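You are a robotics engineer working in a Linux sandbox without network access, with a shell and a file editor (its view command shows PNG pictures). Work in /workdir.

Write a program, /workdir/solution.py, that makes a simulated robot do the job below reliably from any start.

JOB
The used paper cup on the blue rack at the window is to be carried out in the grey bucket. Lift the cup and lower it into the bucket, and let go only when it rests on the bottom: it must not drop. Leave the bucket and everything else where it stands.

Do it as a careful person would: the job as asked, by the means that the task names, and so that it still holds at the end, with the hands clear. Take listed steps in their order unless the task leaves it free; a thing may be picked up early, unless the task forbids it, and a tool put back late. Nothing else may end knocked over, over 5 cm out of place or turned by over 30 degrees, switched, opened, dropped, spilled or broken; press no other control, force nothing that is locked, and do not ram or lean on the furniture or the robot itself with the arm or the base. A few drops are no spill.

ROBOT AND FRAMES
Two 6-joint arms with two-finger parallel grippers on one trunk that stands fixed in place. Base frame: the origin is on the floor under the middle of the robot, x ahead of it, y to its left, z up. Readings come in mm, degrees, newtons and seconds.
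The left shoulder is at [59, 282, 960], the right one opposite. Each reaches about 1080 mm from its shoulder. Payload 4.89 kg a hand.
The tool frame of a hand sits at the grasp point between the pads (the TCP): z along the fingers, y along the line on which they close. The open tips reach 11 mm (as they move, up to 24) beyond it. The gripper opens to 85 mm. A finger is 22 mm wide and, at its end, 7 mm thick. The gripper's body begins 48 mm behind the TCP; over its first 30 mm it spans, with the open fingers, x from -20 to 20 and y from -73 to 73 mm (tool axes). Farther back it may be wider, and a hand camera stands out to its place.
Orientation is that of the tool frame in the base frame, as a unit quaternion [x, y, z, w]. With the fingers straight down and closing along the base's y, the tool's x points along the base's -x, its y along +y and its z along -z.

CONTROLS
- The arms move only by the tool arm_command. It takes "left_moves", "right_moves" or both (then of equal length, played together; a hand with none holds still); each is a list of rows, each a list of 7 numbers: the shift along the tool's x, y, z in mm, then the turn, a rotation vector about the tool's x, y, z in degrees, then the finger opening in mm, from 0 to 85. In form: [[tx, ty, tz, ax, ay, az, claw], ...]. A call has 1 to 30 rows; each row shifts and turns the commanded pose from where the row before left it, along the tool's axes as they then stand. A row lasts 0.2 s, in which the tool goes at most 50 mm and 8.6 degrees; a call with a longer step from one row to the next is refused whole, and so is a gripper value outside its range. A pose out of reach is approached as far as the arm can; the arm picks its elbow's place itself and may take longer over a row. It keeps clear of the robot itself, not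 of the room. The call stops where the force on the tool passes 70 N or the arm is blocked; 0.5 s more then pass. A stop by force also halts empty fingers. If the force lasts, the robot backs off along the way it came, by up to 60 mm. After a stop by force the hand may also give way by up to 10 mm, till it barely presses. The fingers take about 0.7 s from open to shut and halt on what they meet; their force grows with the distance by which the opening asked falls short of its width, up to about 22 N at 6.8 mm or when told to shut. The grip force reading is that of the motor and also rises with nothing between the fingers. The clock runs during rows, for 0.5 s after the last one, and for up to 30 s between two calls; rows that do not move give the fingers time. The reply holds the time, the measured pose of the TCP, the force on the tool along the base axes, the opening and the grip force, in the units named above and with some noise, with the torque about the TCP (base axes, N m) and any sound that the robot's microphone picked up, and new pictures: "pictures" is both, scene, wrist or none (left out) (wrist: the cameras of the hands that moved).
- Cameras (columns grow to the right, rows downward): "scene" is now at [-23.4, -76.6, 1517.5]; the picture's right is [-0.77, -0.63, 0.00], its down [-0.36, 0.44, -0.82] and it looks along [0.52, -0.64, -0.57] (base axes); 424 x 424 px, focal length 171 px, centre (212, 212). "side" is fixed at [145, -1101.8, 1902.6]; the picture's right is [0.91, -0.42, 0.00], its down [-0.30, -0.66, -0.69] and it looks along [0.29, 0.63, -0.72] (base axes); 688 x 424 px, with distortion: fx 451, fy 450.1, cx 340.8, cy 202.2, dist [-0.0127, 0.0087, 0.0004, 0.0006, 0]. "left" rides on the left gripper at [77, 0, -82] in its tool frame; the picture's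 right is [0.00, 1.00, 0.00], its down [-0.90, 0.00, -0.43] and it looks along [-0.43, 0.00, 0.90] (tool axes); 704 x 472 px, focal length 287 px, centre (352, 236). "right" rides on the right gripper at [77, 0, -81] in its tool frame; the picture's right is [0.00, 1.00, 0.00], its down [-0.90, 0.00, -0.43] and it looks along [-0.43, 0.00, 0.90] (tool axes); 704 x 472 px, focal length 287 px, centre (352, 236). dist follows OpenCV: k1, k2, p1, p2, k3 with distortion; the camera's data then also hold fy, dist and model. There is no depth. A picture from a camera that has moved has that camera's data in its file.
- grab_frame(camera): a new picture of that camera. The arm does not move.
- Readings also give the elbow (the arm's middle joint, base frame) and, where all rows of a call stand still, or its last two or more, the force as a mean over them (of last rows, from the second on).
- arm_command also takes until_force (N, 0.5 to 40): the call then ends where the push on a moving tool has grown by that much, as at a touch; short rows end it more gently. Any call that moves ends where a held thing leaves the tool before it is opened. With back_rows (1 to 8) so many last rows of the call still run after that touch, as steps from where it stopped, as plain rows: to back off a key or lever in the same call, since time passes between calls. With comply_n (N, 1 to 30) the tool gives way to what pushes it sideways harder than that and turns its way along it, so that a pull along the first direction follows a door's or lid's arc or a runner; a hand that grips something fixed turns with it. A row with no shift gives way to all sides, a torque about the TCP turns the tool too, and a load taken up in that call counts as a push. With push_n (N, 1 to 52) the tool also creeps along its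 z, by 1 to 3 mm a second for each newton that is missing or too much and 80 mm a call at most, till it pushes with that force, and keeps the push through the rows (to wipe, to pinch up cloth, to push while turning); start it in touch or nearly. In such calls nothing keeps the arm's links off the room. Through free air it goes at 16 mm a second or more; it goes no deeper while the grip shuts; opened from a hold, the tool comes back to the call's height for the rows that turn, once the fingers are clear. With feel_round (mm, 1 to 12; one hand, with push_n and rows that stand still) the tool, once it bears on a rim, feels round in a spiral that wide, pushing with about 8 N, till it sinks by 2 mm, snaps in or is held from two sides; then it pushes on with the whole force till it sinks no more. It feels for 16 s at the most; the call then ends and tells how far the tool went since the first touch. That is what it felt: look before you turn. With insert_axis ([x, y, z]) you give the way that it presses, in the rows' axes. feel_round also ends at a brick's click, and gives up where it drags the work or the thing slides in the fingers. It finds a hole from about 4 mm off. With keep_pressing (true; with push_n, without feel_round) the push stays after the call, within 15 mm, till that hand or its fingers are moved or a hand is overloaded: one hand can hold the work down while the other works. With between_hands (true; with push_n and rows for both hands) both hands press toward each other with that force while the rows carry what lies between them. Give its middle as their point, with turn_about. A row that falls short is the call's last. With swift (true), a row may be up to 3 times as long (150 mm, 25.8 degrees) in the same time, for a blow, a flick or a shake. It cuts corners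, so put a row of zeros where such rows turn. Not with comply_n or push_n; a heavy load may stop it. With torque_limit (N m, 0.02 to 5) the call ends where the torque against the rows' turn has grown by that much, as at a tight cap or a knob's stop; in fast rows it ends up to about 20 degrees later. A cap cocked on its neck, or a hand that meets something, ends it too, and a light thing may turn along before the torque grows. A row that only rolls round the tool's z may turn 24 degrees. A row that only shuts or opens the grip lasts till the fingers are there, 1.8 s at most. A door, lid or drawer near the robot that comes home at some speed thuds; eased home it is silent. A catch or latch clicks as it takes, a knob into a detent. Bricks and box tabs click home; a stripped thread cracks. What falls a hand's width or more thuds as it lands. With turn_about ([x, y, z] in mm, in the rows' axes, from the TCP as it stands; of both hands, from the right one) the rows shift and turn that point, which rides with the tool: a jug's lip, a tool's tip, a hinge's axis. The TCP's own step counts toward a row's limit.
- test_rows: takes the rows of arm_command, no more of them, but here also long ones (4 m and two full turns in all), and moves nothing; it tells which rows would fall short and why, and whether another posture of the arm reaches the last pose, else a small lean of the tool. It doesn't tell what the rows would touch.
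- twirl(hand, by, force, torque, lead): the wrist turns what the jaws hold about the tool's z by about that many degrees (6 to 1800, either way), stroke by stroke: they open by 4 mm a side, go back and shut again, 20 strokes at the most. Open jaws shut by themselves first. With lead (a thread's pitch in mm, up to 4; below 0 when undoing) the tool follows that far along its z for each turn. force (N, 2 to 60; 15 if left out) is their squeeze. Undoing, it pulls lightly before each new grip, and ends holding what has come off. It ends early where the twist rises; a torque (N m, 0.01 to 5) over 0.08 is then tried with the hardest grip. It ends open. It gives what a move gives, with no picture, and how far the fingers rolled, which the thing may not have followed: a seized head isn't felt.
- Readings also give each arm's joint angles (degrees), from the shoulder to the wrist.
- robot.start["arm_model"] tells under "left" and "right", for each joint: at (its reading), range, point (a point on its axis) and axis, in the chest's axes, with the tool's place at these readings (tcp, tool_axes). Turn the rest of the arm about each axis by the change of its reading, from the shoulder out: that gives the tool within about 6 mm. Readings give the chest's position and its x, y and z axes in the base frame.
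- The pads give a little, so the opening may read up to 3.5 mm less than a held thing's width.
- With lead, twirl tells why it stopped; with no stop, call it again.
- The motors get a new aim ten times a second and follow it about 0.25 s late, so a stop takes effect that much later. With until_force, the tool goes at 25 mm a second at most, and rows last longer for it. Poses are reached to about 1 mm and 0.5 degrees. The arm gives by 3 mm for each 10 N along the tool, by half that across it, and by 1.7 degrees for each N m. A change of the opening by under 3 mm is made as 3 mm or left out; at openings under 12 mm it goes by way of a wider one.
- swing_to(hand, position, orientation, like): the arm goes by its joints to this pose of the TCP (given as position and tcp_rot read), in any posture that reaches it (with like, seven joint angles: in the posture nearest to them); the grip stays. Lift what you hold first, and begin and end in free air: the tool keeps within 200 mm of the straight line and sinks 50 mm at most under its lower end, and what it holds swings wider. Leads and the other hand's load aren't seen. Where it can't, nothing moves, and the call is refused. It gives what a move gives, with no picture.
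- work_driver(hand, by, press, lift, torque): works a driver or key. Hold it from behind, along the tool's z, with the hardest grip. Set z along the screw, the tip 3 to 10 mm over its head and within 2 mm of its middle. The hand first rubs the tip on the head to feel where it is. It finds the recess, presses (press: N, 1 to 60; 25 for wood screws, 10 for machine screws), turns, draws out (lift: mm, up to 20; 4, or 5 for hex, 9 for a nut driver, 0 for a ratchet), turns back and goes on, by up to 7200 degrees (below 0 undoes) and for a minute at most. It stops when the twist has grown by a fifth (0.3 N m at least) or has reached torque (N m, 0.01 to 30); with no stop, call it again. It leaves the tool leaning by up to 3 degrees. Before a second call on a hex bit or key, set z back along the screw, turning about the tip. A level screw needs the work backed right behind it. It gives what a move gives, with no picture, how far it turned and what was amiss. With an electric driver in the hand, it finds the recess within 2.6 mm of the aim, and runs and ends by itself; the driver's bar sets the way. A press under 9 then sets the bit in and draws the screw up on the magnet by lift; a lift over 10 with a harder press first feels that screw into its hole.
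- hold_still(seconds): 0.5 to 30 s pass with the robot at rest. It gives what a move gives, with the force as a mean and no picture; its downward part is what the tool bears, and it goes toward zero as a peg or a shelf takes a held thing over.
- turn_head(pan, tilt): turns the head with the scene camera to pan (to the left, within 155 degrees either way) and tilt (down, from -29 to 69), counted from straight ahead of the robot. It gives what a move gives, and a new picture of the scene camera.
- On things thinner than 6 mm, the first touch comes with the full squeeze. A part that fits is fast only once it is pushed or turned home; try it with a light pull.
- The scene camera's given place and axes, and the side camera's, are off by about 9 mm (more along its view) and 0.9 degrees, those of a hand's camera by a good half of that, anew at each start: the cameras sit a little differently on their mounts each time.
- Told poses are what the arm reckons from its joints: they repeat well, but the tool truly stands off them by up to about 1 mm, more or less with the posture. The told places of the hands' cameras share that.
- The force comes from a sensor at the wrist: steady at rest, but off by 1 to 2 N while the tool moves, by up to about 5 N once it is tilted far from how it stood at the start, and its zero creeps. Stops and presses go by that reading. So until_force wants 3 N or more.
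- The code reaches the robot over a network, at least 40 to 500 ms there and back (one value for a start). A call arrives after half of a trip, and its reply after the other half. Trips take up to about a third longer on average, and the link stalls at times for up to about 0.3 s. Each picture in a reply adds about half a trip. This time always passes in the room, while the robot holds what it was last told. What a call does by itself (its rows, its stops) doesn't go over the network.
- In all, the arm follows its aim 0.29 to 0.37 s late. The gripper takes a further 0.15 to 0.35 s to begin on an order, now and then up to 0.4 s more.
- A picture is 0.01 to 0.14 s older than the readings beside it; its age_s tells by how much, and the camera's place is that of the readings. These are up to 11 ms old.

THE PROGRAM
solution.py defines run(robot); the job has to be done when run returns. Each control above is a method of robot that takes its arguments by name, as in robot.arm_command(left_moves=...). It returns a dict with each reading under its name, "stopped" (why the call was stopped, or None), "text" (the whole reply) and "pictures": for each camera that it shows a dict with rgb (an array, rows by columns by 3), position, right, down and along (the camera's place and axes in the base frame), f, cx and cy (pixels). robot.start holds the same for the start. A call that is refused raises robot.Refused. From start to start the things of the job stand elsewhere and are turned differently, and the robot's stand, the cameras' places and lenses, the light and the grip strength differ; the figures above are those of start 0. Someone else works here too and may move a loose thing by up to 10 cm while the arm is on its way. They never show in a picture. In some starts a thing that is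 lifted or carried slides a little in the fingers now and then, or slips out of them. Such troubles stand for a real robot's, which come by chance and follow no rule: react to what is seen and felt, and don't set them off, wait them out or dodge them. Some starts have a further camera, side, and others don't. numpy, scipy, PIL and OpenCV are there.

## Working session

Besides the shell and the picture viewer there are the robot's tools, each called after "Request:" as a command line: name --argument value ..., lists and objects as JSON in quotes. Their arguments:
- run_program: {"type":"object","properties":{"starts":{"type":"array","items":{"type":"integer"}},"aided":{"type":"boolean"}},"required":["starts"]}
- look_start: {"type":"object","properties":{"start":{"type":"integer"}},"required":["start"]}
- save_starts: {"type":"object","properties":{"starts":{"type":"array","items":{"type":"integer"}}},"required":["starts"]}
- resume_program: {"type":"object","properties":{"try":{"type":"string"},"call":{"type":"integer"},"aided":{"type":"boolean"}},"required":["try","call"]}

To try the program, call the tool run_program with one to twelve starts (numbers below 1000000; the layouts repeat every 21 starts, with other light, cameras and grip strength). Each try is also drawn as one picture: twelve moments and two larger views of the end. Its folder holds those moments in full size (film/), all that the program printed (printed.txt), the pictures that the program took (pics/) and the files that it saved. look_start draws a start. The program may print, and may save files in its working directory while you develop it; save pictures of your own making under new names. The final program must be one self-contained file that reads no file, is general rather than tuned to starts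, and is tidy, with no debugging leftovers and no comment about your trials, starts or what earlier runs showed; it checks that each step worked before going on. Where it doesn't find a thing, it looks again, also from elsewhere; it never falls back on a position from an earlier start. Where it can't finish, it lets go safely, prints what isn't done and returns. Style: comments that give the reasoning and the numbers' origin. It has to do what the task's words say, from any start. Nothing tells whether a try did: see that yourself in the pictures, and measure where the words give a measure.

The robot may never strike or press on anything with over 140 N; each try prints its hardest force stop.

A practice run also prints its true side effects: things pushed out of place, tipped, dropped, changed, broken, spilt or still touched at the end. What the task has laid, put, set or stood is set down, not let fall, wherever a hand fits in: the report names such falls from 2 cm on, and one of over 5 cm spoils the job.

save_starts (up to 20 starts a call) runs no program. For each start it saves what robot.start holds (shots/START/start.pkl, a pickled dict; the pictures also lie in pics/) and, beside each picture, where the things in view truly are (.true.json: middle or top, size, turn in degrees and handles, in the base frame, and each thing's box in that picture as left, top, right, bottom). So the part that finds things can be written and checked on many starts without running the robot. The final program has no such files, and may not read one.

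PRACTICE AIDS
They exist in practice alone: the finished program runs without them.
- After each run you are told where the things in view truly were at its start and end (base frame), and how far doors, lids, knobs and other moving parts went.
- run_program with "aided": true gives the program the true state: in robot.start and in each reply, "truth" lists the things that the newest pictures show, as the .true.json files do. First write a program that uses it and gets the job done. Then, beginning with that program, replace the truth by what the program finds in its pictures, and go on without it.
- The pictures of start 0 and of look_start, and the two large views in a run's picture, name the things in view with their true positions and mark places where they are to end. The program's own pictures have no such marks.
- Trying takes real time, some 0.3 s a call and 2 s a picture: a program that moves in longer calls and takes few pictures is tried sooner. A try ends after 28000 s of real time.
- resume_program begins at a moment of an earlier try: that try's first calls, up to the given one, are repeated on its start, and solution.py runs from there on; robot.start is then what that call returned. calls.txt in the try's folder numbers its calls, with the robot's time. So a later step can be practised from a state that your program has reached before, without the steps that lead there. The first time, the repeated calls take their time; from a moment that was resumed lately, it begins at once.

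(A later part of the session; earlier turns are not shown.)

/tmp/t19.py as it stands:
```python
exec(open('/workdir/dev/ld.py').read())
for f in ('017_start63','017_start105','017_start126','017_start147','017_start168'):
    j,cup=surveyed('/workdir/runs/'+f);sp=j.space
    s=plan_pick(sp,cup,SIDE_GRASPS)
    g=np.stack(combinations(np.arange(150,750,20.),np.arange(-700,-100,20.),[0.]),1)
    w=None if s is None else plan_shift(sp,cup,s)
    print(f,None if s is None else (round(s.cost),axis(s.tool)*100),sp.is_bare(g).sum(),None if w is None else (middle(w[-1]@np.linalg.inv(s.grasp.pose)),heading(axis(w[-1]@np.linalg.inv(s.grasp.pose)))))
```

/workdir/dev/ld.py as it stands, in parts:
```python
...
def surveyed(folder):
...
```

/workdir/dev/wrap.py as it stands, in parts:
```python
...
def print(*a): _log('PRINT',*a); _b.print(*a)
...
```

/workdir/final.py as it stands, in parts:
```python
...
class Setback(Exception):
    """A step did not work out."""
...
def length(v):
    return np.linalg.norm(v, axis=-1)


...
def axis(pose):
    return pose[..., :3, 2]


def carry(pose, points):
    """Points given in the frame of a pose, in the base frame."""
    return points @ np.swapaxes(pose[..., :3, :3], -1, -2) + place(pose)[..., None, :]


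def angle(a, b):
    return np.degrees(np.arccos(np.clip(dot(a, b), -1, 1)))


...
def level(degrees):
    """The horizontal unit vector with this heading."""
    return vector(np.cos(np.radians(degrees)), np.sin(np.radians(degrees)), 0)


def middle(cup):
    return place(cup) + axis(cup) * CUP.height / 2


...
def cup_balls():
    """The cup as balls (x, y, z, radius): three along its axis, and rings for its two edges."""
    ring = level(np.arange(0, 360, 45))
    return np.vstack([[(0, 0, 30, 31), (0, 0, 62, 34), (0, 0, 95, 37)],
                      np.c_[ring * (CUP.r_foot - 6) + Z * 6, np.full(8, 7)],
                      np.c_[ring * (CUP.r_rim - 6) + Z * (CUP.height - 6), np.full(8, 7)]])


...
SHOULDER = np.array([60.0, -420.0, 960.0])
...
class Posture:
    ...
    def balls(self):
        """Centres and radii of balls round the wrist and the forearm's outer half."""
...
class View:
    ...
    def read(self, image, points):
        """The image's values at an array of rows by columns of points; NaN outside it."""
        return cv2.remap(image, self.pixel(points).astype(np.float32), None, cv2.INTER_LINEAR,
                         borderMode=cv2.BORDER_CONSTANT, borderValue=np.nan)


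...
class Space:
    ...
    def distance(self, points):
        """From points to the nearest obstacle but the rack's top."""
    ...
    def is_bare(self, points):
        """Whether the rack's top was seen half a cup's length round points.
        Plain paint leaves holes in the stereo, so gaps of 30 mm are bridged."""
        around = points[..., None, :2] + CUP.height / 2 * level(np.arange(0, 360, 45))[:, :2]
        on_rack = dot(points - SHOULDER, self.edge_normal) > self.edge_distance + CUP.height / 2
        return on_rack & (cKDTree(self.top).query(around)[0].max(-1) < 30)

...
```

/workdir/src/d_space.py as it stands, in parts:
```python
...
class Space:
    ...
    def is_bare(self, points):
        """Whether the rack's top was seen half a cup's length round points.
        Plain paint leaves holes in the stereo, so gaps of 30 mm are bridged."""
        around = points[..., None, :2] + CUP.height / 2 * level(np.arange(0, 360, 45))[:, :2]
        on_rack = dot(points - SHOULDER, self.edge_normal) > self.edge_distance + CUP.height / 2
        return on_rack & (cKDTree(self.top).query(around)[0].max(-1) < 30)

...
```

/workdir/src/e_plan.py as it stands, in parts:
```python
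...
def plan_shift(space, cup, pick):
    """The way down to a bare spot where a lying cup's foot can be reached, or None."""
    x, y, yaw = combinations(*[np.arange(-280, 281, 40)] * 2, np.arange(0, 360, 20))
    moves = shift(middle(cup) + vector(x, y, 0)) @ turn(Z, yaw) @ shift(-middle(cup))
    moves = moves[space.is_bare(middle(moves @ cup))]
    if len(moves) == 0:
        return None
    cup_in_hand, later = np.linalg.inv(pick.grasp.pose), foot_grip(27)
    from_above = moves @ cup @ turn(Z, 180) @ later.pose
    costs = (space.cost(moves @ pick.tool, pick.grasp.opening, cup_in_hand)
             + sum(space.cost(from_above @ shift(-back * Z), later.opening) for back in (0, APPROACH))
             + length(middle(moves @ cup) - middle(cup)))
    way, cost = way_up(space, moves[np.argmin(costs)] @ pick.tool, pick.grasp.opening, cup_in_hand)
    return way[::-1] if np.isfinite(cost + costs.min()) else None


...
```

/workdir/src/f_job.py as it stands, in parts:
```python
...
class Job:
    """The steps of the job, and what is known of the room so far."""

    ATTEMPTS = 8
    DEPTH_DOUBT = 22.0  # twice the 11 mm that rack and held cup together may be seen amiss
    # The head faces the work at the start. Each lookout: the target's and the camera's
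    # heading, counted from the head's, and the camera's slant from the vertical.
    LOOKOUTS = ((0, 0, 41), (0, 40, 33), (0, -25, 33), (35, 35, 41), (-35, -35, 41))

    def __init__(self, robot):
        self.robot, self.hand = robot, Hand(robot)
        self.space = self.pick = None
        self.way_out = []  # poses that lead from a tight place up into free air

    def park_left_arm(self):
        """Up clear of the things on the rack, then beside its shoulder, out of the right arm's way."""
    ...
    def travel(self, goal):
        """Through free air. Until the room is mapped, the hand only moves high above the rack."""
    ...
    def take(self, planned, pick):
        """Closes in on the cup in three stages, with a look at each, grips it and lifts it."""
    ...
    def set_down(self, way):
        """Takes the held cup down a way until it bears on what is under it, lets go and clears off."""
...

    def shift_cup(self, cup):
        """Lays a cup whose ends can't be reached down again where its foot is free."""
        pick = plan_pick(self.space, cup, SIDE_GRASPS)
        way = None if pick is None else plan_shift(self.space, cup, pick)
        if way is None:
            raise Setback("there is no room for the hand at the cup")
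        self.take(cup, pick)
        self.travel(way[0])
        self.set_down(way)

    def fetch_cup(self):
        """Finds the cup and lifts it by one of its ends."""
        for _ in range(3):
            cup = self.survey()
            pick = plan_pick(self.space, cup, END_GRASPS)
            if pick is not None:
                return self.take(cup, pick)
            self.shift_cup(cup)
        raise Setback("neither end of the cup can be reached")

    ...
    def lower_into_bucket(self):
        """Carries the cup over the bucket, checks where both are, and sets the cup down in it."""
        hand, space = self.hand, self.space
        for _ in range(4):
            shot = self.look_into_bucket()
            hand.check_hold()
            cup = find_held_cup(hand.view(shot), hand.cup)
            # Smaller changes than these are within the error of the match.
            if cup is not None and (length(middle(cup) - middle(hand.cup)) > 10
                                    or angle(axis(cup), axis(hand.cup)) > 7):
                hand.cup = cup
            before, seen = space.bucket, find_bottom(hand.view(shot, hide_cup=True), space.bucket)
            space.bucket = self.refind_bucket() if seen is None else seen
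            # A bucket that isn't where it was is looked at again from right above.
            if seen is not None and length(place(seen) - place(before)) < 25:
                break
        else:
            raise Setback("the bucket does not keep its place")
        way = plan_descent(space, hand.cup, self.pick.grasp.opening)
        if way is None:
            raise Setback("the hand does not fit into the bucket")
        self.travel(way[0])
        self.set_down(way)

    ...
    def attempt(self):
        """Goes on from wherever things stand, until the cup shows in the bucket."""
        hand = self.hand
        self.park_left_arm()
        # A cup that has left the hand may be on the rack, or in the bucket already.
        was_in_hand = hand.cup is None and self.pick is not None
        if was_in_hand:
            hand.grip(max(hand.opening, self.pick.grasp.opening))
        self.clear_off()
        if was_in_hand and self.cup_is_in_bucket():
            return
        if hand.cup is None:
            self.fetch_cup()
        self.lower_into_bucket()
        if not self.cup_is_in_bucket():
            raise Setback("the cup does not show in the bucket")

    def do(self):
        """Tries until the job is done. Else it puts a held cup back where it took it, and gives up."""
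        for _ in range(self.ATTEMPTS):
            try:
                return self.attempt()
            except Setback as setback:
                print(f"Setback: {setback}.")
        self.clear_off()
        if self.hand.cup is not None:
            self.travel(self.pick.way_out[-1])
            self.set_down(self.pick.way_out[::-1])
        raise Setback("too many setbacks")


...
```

Request:
run_program --starts '[0,63,105,1,17]' --aided true

```text
start 0: the program ran to its end; ended at 170 s after 77 calls; force stops 0; side effects: none; picture: runs/018_start0/film.png
truly, at the start (base frame, mm): paper cup middle [448.0, -416.0, 1005.0], turned 21.0 degrees; bucket middle [441.0, -686.0, 1102.0], turned 61.0 degrees; oil filter middle [706.0, -15.0, 1018.0], turned -135.0 degrees
truly, at the end (base frame, mm): paper cup middle [403.0, -696.0, 1040.0], turned 121.0 degrees; bucket middle [441.0, -686.0, 1102.0], turned 61.0 degrees; bucket handle middle [558.0, -750.0, 1208.0], turned to 93.0 degrees (shut 93.0, open -93.0); water pump box middle [762.0, -496.0, 1225.0], turned -138.0 degrees
truly, parts that move: bucket handle turns from 93 (shut) to -93 (open) degrees: 93 at the start, 93 to 93 on the way, 93 at the end
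The cup rests on the bottom of the bucket.

start 63: the program ran to its end; ended at 169 s after 75 calls; force stops 0; side effects: none; picture: runs/018_start63/film.png
truly, at the start (base frame, mm): paper cup middle [448.0, -416.0, 1005.0], turned 21.0 degrees; bucket middle [441.0, -686.0, 1102.0], turned 61.0 degrees; oil filter middle [706.0, -15.0, 1018.0], turned -135.0 degrees
truly, at the end (base frame, mm): paper cup middle [420.0, -691.0, 1040.0], turned 141.0 degrees; bucket middle [441.0, -686.0, 1102.0], turned 61.0 degrees; bucket handle middle [558.0, -750.0, 1208.0], turned to 93.0 degrees (shut 93.0, open -93.0); water pump box middle [762.0, -496.0, 1225.0], turned -138.0 degrees
truly, parts that move: bucket handle turns from 93 (shut) to -93 (open) degrees: 93 at the start, 93 to 93 on the way, 93 at the end
The cup rests on the bottom of the bucket.

start 105: the program ran to its end; ended at 292 s after 81 calls; force stops 0; side effects: none; picture: runs/018_start105/film.png
truly, at the start (base frame, mm): paper cup middle [448.0, -416.0, 1005.0], turned 21.0 degrees; bucket middle [441.0, -686.0, 1102.0], turned 61.0 degrees; bucket handle middle [558.0, -750.0, 1208.0], turned to 93.0 degrees (shut 93.0, open -93.0); water pump box middle [762.0, -496.0, 1225.0], turned -138.0 degrees; oil filter middle [706.0, -15.0, 1018.0], turned -135.0 degrees; belt tensioner box middle [563.0, -413.0, 1030.0], turned -147.0 degrees; water pump box middle [762.0, -496.0, 1055.0], turned -147.0 degrees
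truly, at the end (base frame, mm): paper cup middle [446.0, -437.0, 1005.0], turned 17.0 degrees; bucket middle [441.0, -686.0, 1102.0], turned 61.0 degrees; belt tensioner box middle [563.0, -413.0, 1030.0], turned -147.0 degrees; oil filter middle [512.0, -234.0, 1024.0], turned -131.0 degrees; water pump box middle [762.0, -496.0, 1225.0], turned -138.0 degrees; water pump box middle [676.0, -243.0, 1055.0], turned -147.0 degrees; bucket handle middle [558.0, -750.0, 1208.0], turned to 93.0 degrees (shut 93.0, open -93.0); oil filter middle [601.0, -134.0, 1018.0], turned -135.0 degrees
truly, parts that move: bucket handle turns from 93 (shut) to -93 (open) degrees: 93 at the start, 93 to 93 on the way, 93 at the end
Setback: the cup has shifted in the fingers.
Setback: the cup met no bottom.
Setback: the cup met no bottom.
Setback: the cup met no bottom.
Setback: the cup met no bottom.
Setback: the cup met no bottom.
Setback: the cup met no bottom.
Setback: the cup met no bottom.
Not done: the cup is not in the bucket (too many setbacks).

start 1: the program ran to its end; ended at 96 s after 52 calls; force stops 0; side effects: none; picture: runs/018_start1/film.png
truly, at the start (base frame, mm): paper cup middle [593.0, -9.0, 1036.0], turned 176.0 degrees; bucket middle [691.0, -230.0, 1102.0], turned -171.0 degrees; bucket handle middle [670.0, -99.0, 1208.0], turned to 93.0 degrees (shut 93.0, open -93.0)
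truly, at the end (base frame, mm): paper cup middle [593.0, -10.0, 1036.0], turned 173.0 degrees; bucket middle [691.0, -230.0, 1102.0], turned -171.0 degrees; bucket handle middle [670.0, -99.0, 1208.0], turned to 93.0 degrees (shut 93.0, open -93.0); belt tensioner box middle [740.0, 209.0, 1030.0], turned -102.0 degrees
truly, parts that move: bucket handle turns from 93 (shut) to -93 (open) degrees: 93 at the start, 93 to 93 on the way, 93 at the end
Setback: the hand does not fit into the bucket.
Setback: the hand does not fit into the bucket.
Setback: the hand does not fit into the bucket.
Setback: the hand does not fit into the bucket.
Setback: the hand does not fit into the bucket.
Setback: the hand does not fit into the bucket.
Setback: the hand does not fit into the bucket.
Setback: the hand does not fit into the bucket.
Not done: the cup is not in the bucket (too many setbacks).

start 17: the program ran to its end; ended at 135 s after 65 calls; force stops 0; side effects: none; picture: runs/018_start17/film.png
truly, at the start (base frame, mm): paper cup middle [665.0, 164.0, 1036.0], turned -171.0 degrees; bucket middle [718.0, -146.0, 1102.0], turned -145.0 degrees; bucket handle middle [642.0, -37.0, 1208.0], turned to 93.0 degrees (shut 93.0, open -93.0)
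truly, at the end (base frame, mm): paper cup middle [637.0, 90.0, 1036.0], turned -171.0 degrees; bucket middle [718.0, -146.0, 1102.0], turned -145.0 degrees; bucket handle middle [642.0, -37.0, 1208.0], turned to 93.0 degrees (shut 93.0, open -93.0); oil filter middle [630.0, 297.0, 1024.0], turned -90.0 degrees; belt tensioner box middle [790.0, 216.0, 1030.0], turned -102.0 degrees
truly, parts that move: bucket handle turns from 93 (shut) to -93 (open) degrees: 93 at the start, 93 to 93 on the way, 93 at the end
Setback: the cup has been moved.
Setback: the hand does not fit into the bucket.
Setback: the hand does not fit into the bucket.
Setback: the hand does not fit into the bucket.
Setback: the hand does not fit into the bucket.
Setback: the hand does not fit into the bucket.
Setback: the hand does not fit into the bucket.
Setback: the hand does not fit into the bucket.
Not done: the cup is not in the bucket (too many setbacks).
```

```bash
cd /workdir && sed -n '22,100p' runs/018_start105/log.txt | cut -c1-190
```

```text
    refit_bucket [ 440.7 -684.2  974.7] 0.1s
    front_edge (-43.5, 152) 0.1s
    plan_pick hold 56.0 z [  6.7 -19.1 -97.9] x [-32.6  92.3 -20.2] at [ 436.  -376.5 1005.5] roll 63 cost 3913 in [  0.    0.  212.6] out [-45.    0.  301.6] 0.1s
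    plan_travel (1, True) 0.0s
  #14 22.6 move>command>f 7 [431.4, -362.8, 1286.1] F [-0.1, 0.0, -0.5] w 82.5 0.0 q [-5, -16, 0, 84, 73, 100, 65] 
  #15 30.9 move>command>f 8 [431.5, -363.7, 1100.9] F [0.0, 0.0, -0.2] w 82.5 0.0 q [-5, -20, 0, 114, 100, 101, 65] 
  #16 32.7 move>command>f 1 [431.3, -362.8, 1073.8] F [-0.3, -0.5, -0.3] w 82.5 0.0 q [-5, -20, 0, 118, 104, 101, 65] 
  #17 pic take>shoot>f [('paper cup', [448.0, -416.0, 1005.0], 84), ('bucket', [441.0, -686.0, 1102.0], 0)]
    track_cup [ 448.7 -419.3 1003.8] t84 h-72 0.89
  #18 33.9 move>command>f 1 [431.1, -366.5, 1068.1] F [0.3, 0.3, -0.1] w 82.5 0.0 q [-6, -20, 0, 119, 104, 101, 66] 
  #19 pic take>shoot>f [('paper cup', [448.0, -416.0, 1005.0], 84), ('bucket', [441.0, -686.0, 1102.0], 0)]
    track_cup [ 448.7 -419.1 1004.2] t84 h-72 0.89
  #20 36.1 move>command>f 2 [432.9, -372.9, 1034.2] F [0.3, -0.3, -0.4] w 82.5 0.1 q [-7, -18, 0, 123, 110, 100, 65] 
  #21 pic take>shoot>f [('paper cup', [448.0, -416.0, 1005.0], 84), ('bucket', [441.0, -686.0, 1102.0], 0)]
    track_cup [ 448.8 -418.8 1003.9] t84 h-72 0.88
  #22 38.4 move>command>f 2 [435.7, -378.8, 999.6] F [-0.4, -0.1, 0.0] w 82.5 0.0 q [-8, -16, 0, 127, 116, 100, 64] 
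  #23 pic take>shoot>f [('paper cup', [448.0, -416.0, 1005.0], 84), ('bucket', [441.0, -686.0, 1102.0], 0)]
    track_cup [ 447.9 -418.7 1003. ] t84 h-72 0.63
  #24 40.2 grip>command>f 3 [435.7, -378.3, 1000.3] F [-0.6, -0.3, 1.9] w 57.2 2.6 q [-7, -16, 0, 127, 116, 101, 64] 
  #25 41.3 take>grip>f 0 [435.6, -378.3, 1000.3] F [-0.6, 0.0, 1.5] w 57.2 3.4 q [-7, -16, 0, 127, 116, 101, 64] 
  #26 45.5 move>command>f 4 [390.2, -379.4, 1073.9] F [0.4, 0.0, -0.6] w 57.2 2.8 q [-9, -27, 0, 122, 101, 100, 62] 
  #27 pic take>shoot>f [('paper cup', [403.0, -417.0, 1079.0], 84), ('bucket', [441.0, -686.0, 1102.0], 0)]
    find_held_cup [ 399.6 -420.7 1033.8] t124 h-76 0.84 | [ 404.  -419.6 1072.5] t87 h-71 0.63
    find_held_cup (array([ 8.6, -4.2, 43.5]), 40.1) 0.1s
  #28 48.8 move>command>f 12 [390.1, -377.5, 1301.9] F [0.6, -0.2, -0.7] w 57.2 2.7 q [-8, -21, 0, 85, 69, 100, 62] 
    plan_travel (1, True) 0.0s
  #29 53.2 move>command>f 18 [470.9, -320.1, 1307.0] F [0.2, 0.2, 0.3] w 57.2 2.5 q [-11, -13, 0, 79, 72, 80, -60] 
  #30 63.4 move>command>f 15 [474.2, -314.8, 1070.9] F [0.1, -1.1, 2.4] w 57.5 3.7 q [-10, -16, 0, 117, 106, 80, -59] stopped in row 14 (right hand): the held thing left the tool; the comman
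PRINT Setback: the cup has shifted in the fingers.
  #31 66.8 move>command>f 13 [469.7, -319.0, 1307.1] F [0.7, 0.5, -0.3] w 57.2 2.9 q [-11, -14, 0, 79, 72, 80, -60] 
    plan_peek (array([   0.,    0., -100.]), -52) 0.0s
    plan_travel (1, True) 0.0s
  #32 70.2 move>command>f 13 [441.7, -684.1, 1415.1] F [0.1, 0.7, 0.7] w 57.2 2.6 q [-52, 9, 0, 36, 45, 90, -51] 
  #33 pic look_into_bucket>shoot>f [('paper cup', [477.0, -687.0, 1434.0], 52), ('bucket', [441.0, -686.0, 1102.0], 0)]
    find_held_cup [ 473.9 -682.7 1375.3] t138 h-1 0.63 | [ 482.5 -683.6 1392.8] t121 h-1 0.56
    find_held_cup (array([ 9.5,  1.4, 35.4]), 42.2) 0.1s
    find_bottom [ 450.5 -688.3 1033.9] t0 h0 0.80 | [ 499.7 -682.2 1033.9] t0 h0 0.29 | [ 438.2 -670.8 1033.9] t0 h0 0.27
    plan_descent z [-50.8 -29.3 -81. ] roll -66 at [ 404.  -706.3 1093. ] cup [-45. -15.  74.] tilt 174 cost [  0.   0.   0.   0.   0.   0.   0.  20. 270.] 0.5s
    plan_travel (1, True) 0.0s
  #34 73.0 move>command>f 7 [404.5, -707.0, 1389.9] F [-0.3, -0.9, 0.2] w 57.2 3.0 q [-40, 12, 0, 42, 40, 124, -67] 
  #35 84.3 move>command>f 15 [404.7, -707.3, 1129.6] F [-0.8, -0.9, 0.3] w 57.2 2.9 q [-40, 1, 0, 94, 81, 124, -66] 
  #36 91.0 set_down>command>f 30 [403.6, -708.0, 1071.7] F [-1.2, -0.6, -0.1] w 57.2 2.9 q [-40, 3, 0, 101, 89, 124, -66] 
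PRINT Setback: the cup met no bottom.
  #37 95.2 move>command>f 17 [402.9, -705.9, 1389.0] F [-0.9, -1.0, -0.4] w 57.2 3.0 q [-40, 11, 0, 42, 40, 124, -67] 
    plan_peek (array([   0.,    0., -100.]), -81) 0.0s
    plan_travel (1, True) 0.0s
  #38 97.2 move>command>f 6 [450.7, -689.0, 1416.0] F [0.0, 0.3, 0.0] w 57.2 2.4 q [-51, 11, 0, 33, 44, 90, -81] 
  #39 pic look_into_bucket>shoot>f [('paper cup', [482.0, -673.0, 1435.0], 52), ('bucket', [441.0, -686.0, 1102.0], 0)]
    find_held_cup [ 477.3 -670.8 1374.4] t140 h30 0.70 | [ 478.2 -672.4 1375.2] t139 h28 0.58
    find_held_cup (array([0.3, 1.2, 2. ]), 1.8) 0.1s
    find_bottom [ 449.9 -686.3 1033.9] t0 h0 0.79 | [ 454.5 -686.9 1033.9] t0 h0 0.63 | [ 475.4 -686.2 1033.9] t0 h0 0.30
    plan_descent z [-50.8 -29.3 -81. ] roll -66 at [ 403.3 -704.3 1093. ] cup [-45. -15.  74.] tilt 174 cost [  0.   0.   0.   0.   0.   0.   0.  20. 271.] 0.5s
    plan_travel (1, True) 0.0s
  #40 99.9 move>command>f 6 [402.9, -703.9, 1388.9] F [-0.2, -0.8, -0.1] w 57.2 2.3 q [-40, 11, 0, 42, 40, 123, -66] 
  #41 111.2 move>command>f 15 [403.9, -705.2, 1129.9] F [-0.5, -1.2, 0.5] w 57.2 2.6 q [-40, 1, 0, 94, 81, 123, -66] 
  #42 117.9 set_down>command>f 30 [402.7, -705.0, 1070.6] F [-1.1, -1.1, -0.3] w 57.2 3.1 q [-40, 2, 0, 102, 90, 124, -66] 
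PRINT Setback: the cup met no bottom.
  #43 122.0 move>command>f 17 [403.4, -704.5, 1390.0] F [-0.6, -0.8, -0.7] w 57.2 2.4 q [-40, 11, 0, 42, 39, 123, -67] 
    plan_peek (array([   0.,    0., -100.]), -81) 0.0s
    plan_travel (1, True) 0.0s
  #44 124.0 move>command>f 6 [449.8, -687.1, 1415.3] F [0.2, -0.1, 0.1] w 57.2 2.2 q [-51, 11, 0, 34, 45, 90, -81] 
  #45 pic look_into_bucket>shoot>f [('paper cup', [481.0, -671.0, 1434.0], 52), ('bucket', [441.0, -686.0, 1102.0], 0)]
    find_held_cup [ 473.  -672.5 1370.7] t145 h27 0.85 | [ 477.2 -668.3 1374.6] t138 h31 0.60
    find_held_cup (array([ 4.8, -0.1,  4.8]), 7.2) 0.1s
    find_bottom [ 449.6 -686.3 1033.9] t0 h0 0.80 | [ 449.8 -685.9 1033.9] t0 h0 0.79 | [ 484.  -636.7 1033.9] t0 h0 0.19
    plan_descent z [ 16.5  45.3 -87.6] roll 44 at [ 463.1 -668.  1094.1] cup [15. 15. 74.] tilt 174 cost [0. 0. 0. 0. 0. 0. 0. 0. 2.] 0.5s
    plan_travel (1, True) 0.0s
  #46 129.7 move>command>f 21 [463.5, -667.5, 1390.2] F [0.6, 0.9, 0.7] w 57.2 2.1 q [-60, 15, 0, 32, 28, 68, 44] 
  #47 140.9 move>command>f 15 [462.5, -668.6, 1132.0] F [0.6, 0.4, 0.9] w 57.2 2.7 q [-60, 1, 0, 90, 72, 68, 44] 
  #48 147.7 set_down>command>f 30 [464.2, -667.1, 1071.4] F [0.6, 0.7, 0.6] w 57.2 2.7 q [-60, 2, 0, 99, 81, 68, 44] 
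PRINT Setback: the cup met no bottom.
  #49 151.8 move>command>f 17 [464.5, -667.8, 1389.7] F [-0.1, 1.3, 0.3] w 57.2 2.8 q [-60, 15, 0, 33, 29, 68, 44] 
    plan_peek (array([  -0.,   -0., -100.]), 39) 0.0s
    plan_travel (1, True) 0.0s
  #50 153.6 move>command>f 5 [450.0, -687.9, 1415.3] F [0.4, 0.4, -0.2] w 57.2 2.0 q [-51, 11, 0, 33, 44, 90, 40] 
  #51 pic look_into_bucket>shoot>f [('paper cup', [448.0, -723.0, 1434.0], 52), ('bucket', [441.0, -686.0, 1102.0], 0)]
    find_held_cup [ 448.9 -725.4 1379.3] t131 h-94 0.80 | [ 449.1 -714.5 1370.8] t145 h-94 0.78
    find_held_cup (array([-10.2,  -2.1,  -8.6]), 14.1) 0.1s
    find_bottom [ 447.3 -695.8 1033.9] t0 h0 0.76 | [ 460.  -700.  1033.9] t0 h0 0.33 | [ 456.2 -717.  1033.9] t0 h0 0.30
```

View /workdir/runs/018_start105/film.png

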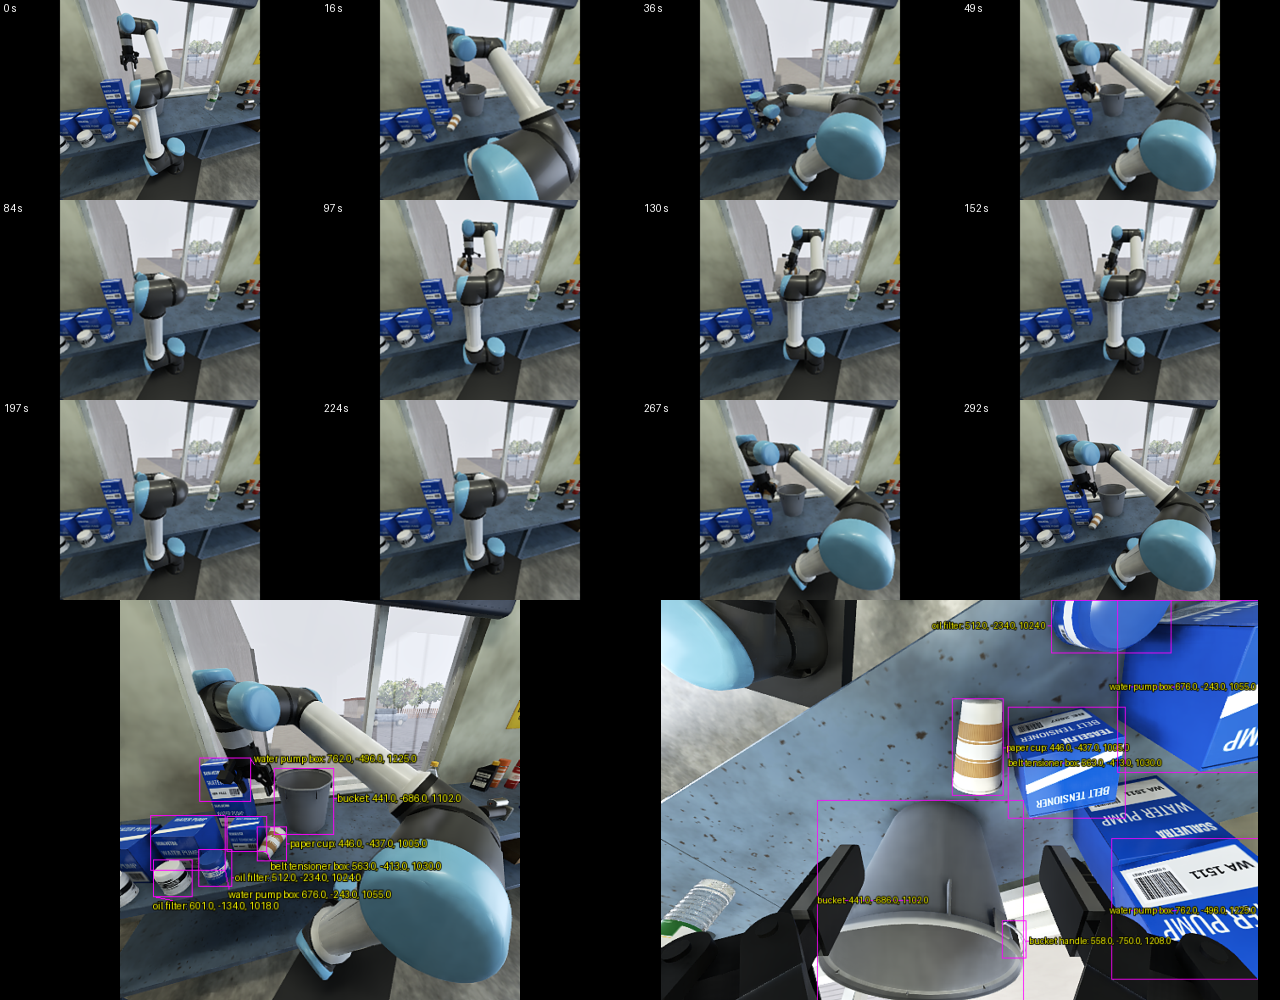

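```bash
cd /workdir && python3 - <<'E'
def edit(p,*pairs):
    s=open(p).read()
    for a,b in pairs:
        assert s.count(a)==1,(p,a,s.count(a))
        s=s.replace(a,b)
    open(p,'w').write(s)
edit('src/f_job.py',
('''        self.way_out = []  # poses that lead from a tight place up into free air
''','''        self.way_out = []  # poses that lead from a tight place up into free air
        self.chances = 0  # how often the present hold may still go to the bucket
'''),
('''    def shift_cup(self, cup):
''','''    def put_back(self):
        """Sets the held cup down where it was taken."""
        self.travel(self.pick.way_out[-1])
        self.set_down(self.pick.way_out[::-1])

    def shift_cup(self, cup):
'''),
('''            if pick is not None:
                return self.take(cup, pick)
            self.shift_cup(cup)
''','''            self.chances = 0 if pick is None else 2
            if pick is not None:
                return self.take(cup, pick)
            self.shift_cup(cup)
'''),
('''        if hand.cup is None:
            self.fetch_cup()
        self.lower_into_bucket()
''','''        # A hold that has failed twice, or is only good for the rack, makes way for a fresh one.
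        if hand.cup is not None and self.chances == 0:
            self.put_back()
        if hand.cup is None:
            self.fetch_cup()
        self.chances -= 1
        self.lower_into_bucket()
'''),
('''            self.travel(self.pick.way_out[-1])
            self.set_down(self.pick.way_out[::-1])
        raise Setback("too many setbacks")
''','''            self.put_back()
        raise Setback("too many setbacks")
'''),
('''        """Tries until the job is done. Else it puts a held cup back where it took it, and gives up."""
''','''        """Tries until the job is done, or else frees the hand and gives up."""
'''))
edit('src/e_plan.py',
('''    moves = moves[space.is_bare(middle(moves @ cup))]
''','''    balls = cup_balls()
    room = (space.distance(carry(moves @ cup, balls[:, :3])) - balls[:, 3]).min(-1)
    moves = moves[space.is_bare(middle(moves @ cup)) & (room > space.MARGIN)]
'''))
E
cat > /tmp/t20.py <<'E'
import glob,re,numpy as np
n=0;worst=[]
for f in sorted(glob.glob('/workdir/runs/01[3-7]_start*/log.txt')):
    L=open(f).read().split('\n')
    for i,l in enumerate(L):
        m=re.findall(r'\[ *([-\d.]+) +([-\d.]+) +([-\d.]+) *\] t(\d+) h(-?\d+) ([-\d.]+)',l)
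        if 'find_held_cup' in l and len(m)==2:
            m=np.array(m,float);t=np.array(re.findall(r"'paper cup', \[([-\d.]+), ([-\d.]+), ([-\d.]+)\], (\d+)",L[i-1])or[[np.nan]*4],float)[0]
            e=np.linalg.norm(m[:,:3]-t[:3],axis=1);n+=1
            worst.append((round(e[0],1),m[0,5],round(e[1],1),m[1,5],f.split('/')[3]))
print(n);w=[x for x in worst if x[0]==x[0]]
print('largest errors of the chosen:',sorted(w,reverse=True)[:6]);print('largest errors of the other:',sorted(w,key=lambda x:-x[2])[:6]);print('lowest',sorted(w,key=lambda x:x[1])[:6])
E
python3 /tmp/t20.py | sed 's/np.float64//g'; sed -i "s/'017_start63'/'018_start105','017_start63'/" /tmp/t19.py; python3 /tmp/t19.py
```

```text
106
largest errors of the chosen: [((44.0), (0.41), (5.4), (0.37), '014_start7'), ((19.0), (0.44), (3.6), (0.41), '015_start13'), ((19.0), (0.44), (2.8), (0.43), '015_start13'), ((15.5), (0.94), (2.7), (0.87), '015_start15'), ((13.1), (0.64), (13.8), (0.64), '017_start63'), ((12.4), (0.35), (22.8), (0.29), '015_start11')]
largest errors of the other: [((12.4), (0.35), (22.8), (0.29), '015_start11'), ((3.0), (0.43), (19.7), (0.42), '015_start13'), ((13.1), (0.64), (13.8), (0.64), '017_start63'), ((9.6), (0.75), (10.5), (0.75), '017_start63'), ((8.6), (0.72), (10.4), (0.71), '013_start21'), ((6.6), (0.68), (9.8), (0.66), '016_start63')]
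lowest [((12.4), (0.35), (22.8), (0.29), '015_start11'), ((4.1), (0.4), (4.1), (0.4), '014_start10'), ((44.0), (0.41), (5.4), (0.37), '014_start7'), ((3.0), (0.43), (19.7), (0.42), '015_start13'), ((19.0), (0.44), (2.8), (0.43), '015_start13'), ((11.8), (0.44), (2.8), (0.42), '015_start13')]
018_start105 (3913, array([  6.7, -19.1, -97.9])) 49 None
017_start63 (3959, array([  6.8, -19.1, -97.9])) 101 (array([ 329.1, -455.7,  998.3]), np.float64(-110.51068747733578))
017_start105 (3948, array([  6.7, -19.1, -97.9])) 41 (array([ 371.5, -417. , 1005.4]), np.float64(-90.6230790102154))
017_start126 (3968, array([  6.9, -19. , -97.9])) 96 (array([ 329.9, -454.6, 1001.4]), np.float64(-110.05548295530208))
017_start147 (3956, array([  6.9, -19. , -97.9])) 101 (array([ 372.9, -415.6, 1004.3]), np.float64(-90.16175165108027))
017_start168 (3947, array([  6.6, -19.1, -97.9])) 102 (array([ 367.7, -416.2, 1001.9]), np.float64(-90.87004152343361))
```

```bash
cd /workdir && grep -n -B1 -A1 "find_held_cup \[" runs/015_start15/log.txt | cut -c1-170; grep -n -B1 -A1 "find_held_cup \[" runs/017_start63/log.txt | cut -c1-170;  sed -i 's/so gaps of 30 mm are bridged/so gaps up to its radius are bridged/; s/query(around)\[0\].max(-1) < 30)/query(around)[0].max(-1) < CUP.r_rim)/' src/d_space.py; python3 /tmp/t19.py
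```

```text
40-  #25 pic take>shoot>f [('paper cup', [567.0, -46.0, 1111.0], 1), ('bucket', [667.0, -345.0, 1102.0], 0)]
41:    find_held_cup [ 567.2  -47.5 1107.6] t1 h-148 0.92 | [ 567.2  -47.5 1107.6] t1 h-148 0.92
42-    find_held_cup (array([-0.7, -0.6,  0.2]), 1.4) 0.1s
--
48-  #28 pic look_into_bucket>shoot>f [('paper cup', [689.0, -363.0, 1338.0], 11), ('bucket', [667.0, -345.0, 1102.0], 0)]
49:    find_held_cup [ 683.1 -361.9 1346.5] t12 h177 0.86 | [ 685.9 -363.  1341. ] t12 h179 0.81
50-    find_held_cup (array([  3. ,   0.4, -12.5]), 1.6) 0.1s
--
56-  #31 pic set_down>shoot>f [('paper cup', [674.0, -365.0, 1065.0], 1), ('bucket', [667.0, -345.0, 1102.0], 0)]
57:    find_held_cup [ 675.  -367.4 1061.5] t2 h177 0.62 | [ 675.  -366.9 1062.2] t2 h170 0.60
58-    find_held_cup (array([-5.2, -1.1, 13. ]), 2.2) 0.1s
--
65-  #34 pic look_into_bucket>shoot>f [('paper cup', [677.0, -365.0, 1326.0], 13), ('bucket', [667.0, -345.0, 1102.0], 0)]
66:    find_held_cup [ 670.7 -359.9 1339.2] t13 h171 0.94 | [ 676.  -365.8 1323.6] t14 h-178 0.87
67-    find_held_cup (array([ 1.7,  1.6, -5.6]), 1.5) 0.1s
--
73-  #37 pic set_down>shoot>f [('paper cup', [675.0, -364.0, 1065.0], 2), ('bucket', [667.0, -345.0, 1102.0], 0)]
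74:    find_held_cup [ 676.1 -365.7 1061.5] t3 h180 0.65 | [ 676.1 -365.6 1061.6] t3 h180 0.65
75-    find_held_cup (array([-5. , -0.7, 12.5]), 2.2) 0.1s
43-  #27 pic take>shoot>f [('paper cup', [404.0, -418.0, 1079.0], 84), ('bucket', [441.0, -686.0, 1102.0], 0)]
44:    find_held_cup [ 406.5 -425.1 1073. ] t84 h-71 0.75 | [ 406.8 -425.8 1072.5] t84 h-71 0.75
45-    find_held_cup (array([-1.6,  0.7,  9. ]), 0.7) 0.1s
--
50-  #30 pic look_into_bucket>shoot>f [('paper cup', [429.0, -714.0, 1390.0], 132), ('bucket', [441.0, -686.0, 1102.0], 0)]
51:    find_held_cup [ 431.6 -718.7 1378.1] t130 h-118 0.64 | [ 431.9 -718.9 1377.4] t129 h-119 0.64
52-    find_held_cup (array([-1.3,  1.2, 13. ]), 2.1) 0.1s
018_start105 (3913, array([  6.7, -19.1, -97.9])) 92 None
017_start63 (3959, array([  6.8, -19.1, -97.9])) 172 (array([ 329.1, -455.7,  998.3]), np.float64(-110.51068747733578))
017_start105 (3948, array([  6.7, -19.1, -97.9])) 83 (array([ 371.5, -417. , 1005.4]), np.float64(-90.6230790102154))
017_start126 (3968, array([  6.9, -19. , -97.9])) 166 (array([ 329.9, -454.6, 1001.4]), np.float64(-110.05548295530208))
017_start147 (3956, array([  6.9, -19. , -97.9])) 174 (array([ 292.9, -535.6, 1004.3]), np.float64(-110.1617516510803))
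017_start168 (3947, array([  6.6, -19.1, -97.9])) 176 (array([ 367.7, -416.2, 1001.9]), np.float64(-90.87004152343361))
```

```bash
cd /workdir && python3 - <<'E'
def edit(p,*pairs):
    s=open(p).read()
    for a,b in pairs:
        assert s.count(a)==1,(p,a,s.count(a))
        s=s.replace(a,b)
    open(p,'w').write(s)
edit('src/f_job.py',
('''    DEPTH_DOUBT = 22.0  # twice the 11 mm that rack and held cup together may be seen amiss
''','''    # One picture tells the held cup's distance only by its size, to within 16 mm.
    # With 6 mm for the rack's height, that is how far off the expected touch may come.
    HOLD_DOUBT, DEPTH_DOUBT = 16.0, 22.0
'''),
('''(length(middle(cup) - middle(hand.cup)) > 10
                                    or angle(axis(cup), axis(hand.cup)) > 7):''','''(length(middle(cup) - middle(hand.cup)) > self.HOLD_DOUBT
                                    or angle(axis(cup), axis(hand.cup)) > 8):'''))
E
for r in runs/01[678]_start{0,63,84,105,126,147,168,189,210}; do [ -d $r ] && echo $r $(grep front_edge $r/log.txt | sed 's/front_edge//; s/0\.[0-9]s//' | tr -d '\n') q1min $(grep -o "q \[-[0-9]*" $r/log.txt | sort -t- -k2 -n | tail -1); done
cat > /tmp/t21.py <<'E'
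exec(open('/workdir/dev/ld.py').read())
_S=Space;keep=[]
class Space(_S):
    def __init__(s,p,*a): keep.append(p);_S.__init__(s,p,*a)
ims=[]
for f in ('018_start105','017_start126'):
    j,cup=surveyed('/workdir/runs/'+f);sp=j.space;p=keep[-1]
    im=np.zeros((800,800,3),'u1')
    def dots(q,col):
        u=((np.array([700,100])-q[:,:2])[:,::-1]/1.25).astype(int);g=((u>=0)&(u<800)).all(1);im[u[g,1],u[g,0]]=col
    a=p[:,2]-sp.rack
    dots(p[abs(a)<10],(0,0,255));dots(p[(a<-10)&(a>-60)],(0,255,255));dots(sp.top,(200,200,200))
    n=level(-45.);dots(SHOULDER+120*n+np.arange(-800,800)[:,None]*level(45.),(0,255,0))
    dots(SHOULDER+sp.edge_distance*sp.edge_normal+np.arange(-800,800)[:,None]*np.cross(Z,sp.edge_normal),(255,0,0))
    dots(SHOULDER+60*level(np.arange(360.)),(255,0,255));dots(SHOULDER+230*level(np.arange(360.)),(255,0,255))
    ims.append(im)
cv2.imwrite('/tmp/a.png',np.hstack(ims))
E
python3 /tmp/t21.py
```

```text
runs/018_start0 (-45.0, 117) (-45.0, 117) (-43.5, 129) (-45.0, 120) q1min q [-52
runs/016_start63 (-45.0, 134) (-45.0, 124) (-44.0, 134) (-44.5, 132) (-43.5, 133) (-45.0, 127) (-43.0, 134) (-45.0, 120) q1min q [-52
runs/017_start63 (-45.0, 127) (-45.0, 124) q1min q [-52
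runs/018_start63 (-45.0, 131) (-45.0, 131) (-45.0, 127) (-45.0, 124) q1min q [-52
runs/016_start84 (-44.0, 134) (-44.0, 134) q1min q [-52
runs/017_start105 (-44.5, 139) (-45.0, 138) q1min q [-62
runs/018_start105 (-45.0, 131) (-43.5, 152) q1min q [-60
runs/017_start126 (-44.5, 132) (-44.0, 134) q1min q [-51
runs/017_start147 (-43.5, 141) (-45.0, 127) q1min q [-51
runs/017_start168 (-45.0, 124) (-45.0, 127) q1min q [-51
runs/017_start189 (-44.0, 130) (-45.0, 124) q1min q [-52
runs/017_start210 (-45.0, 127) (-44.5, 131) q1min q [-52
```

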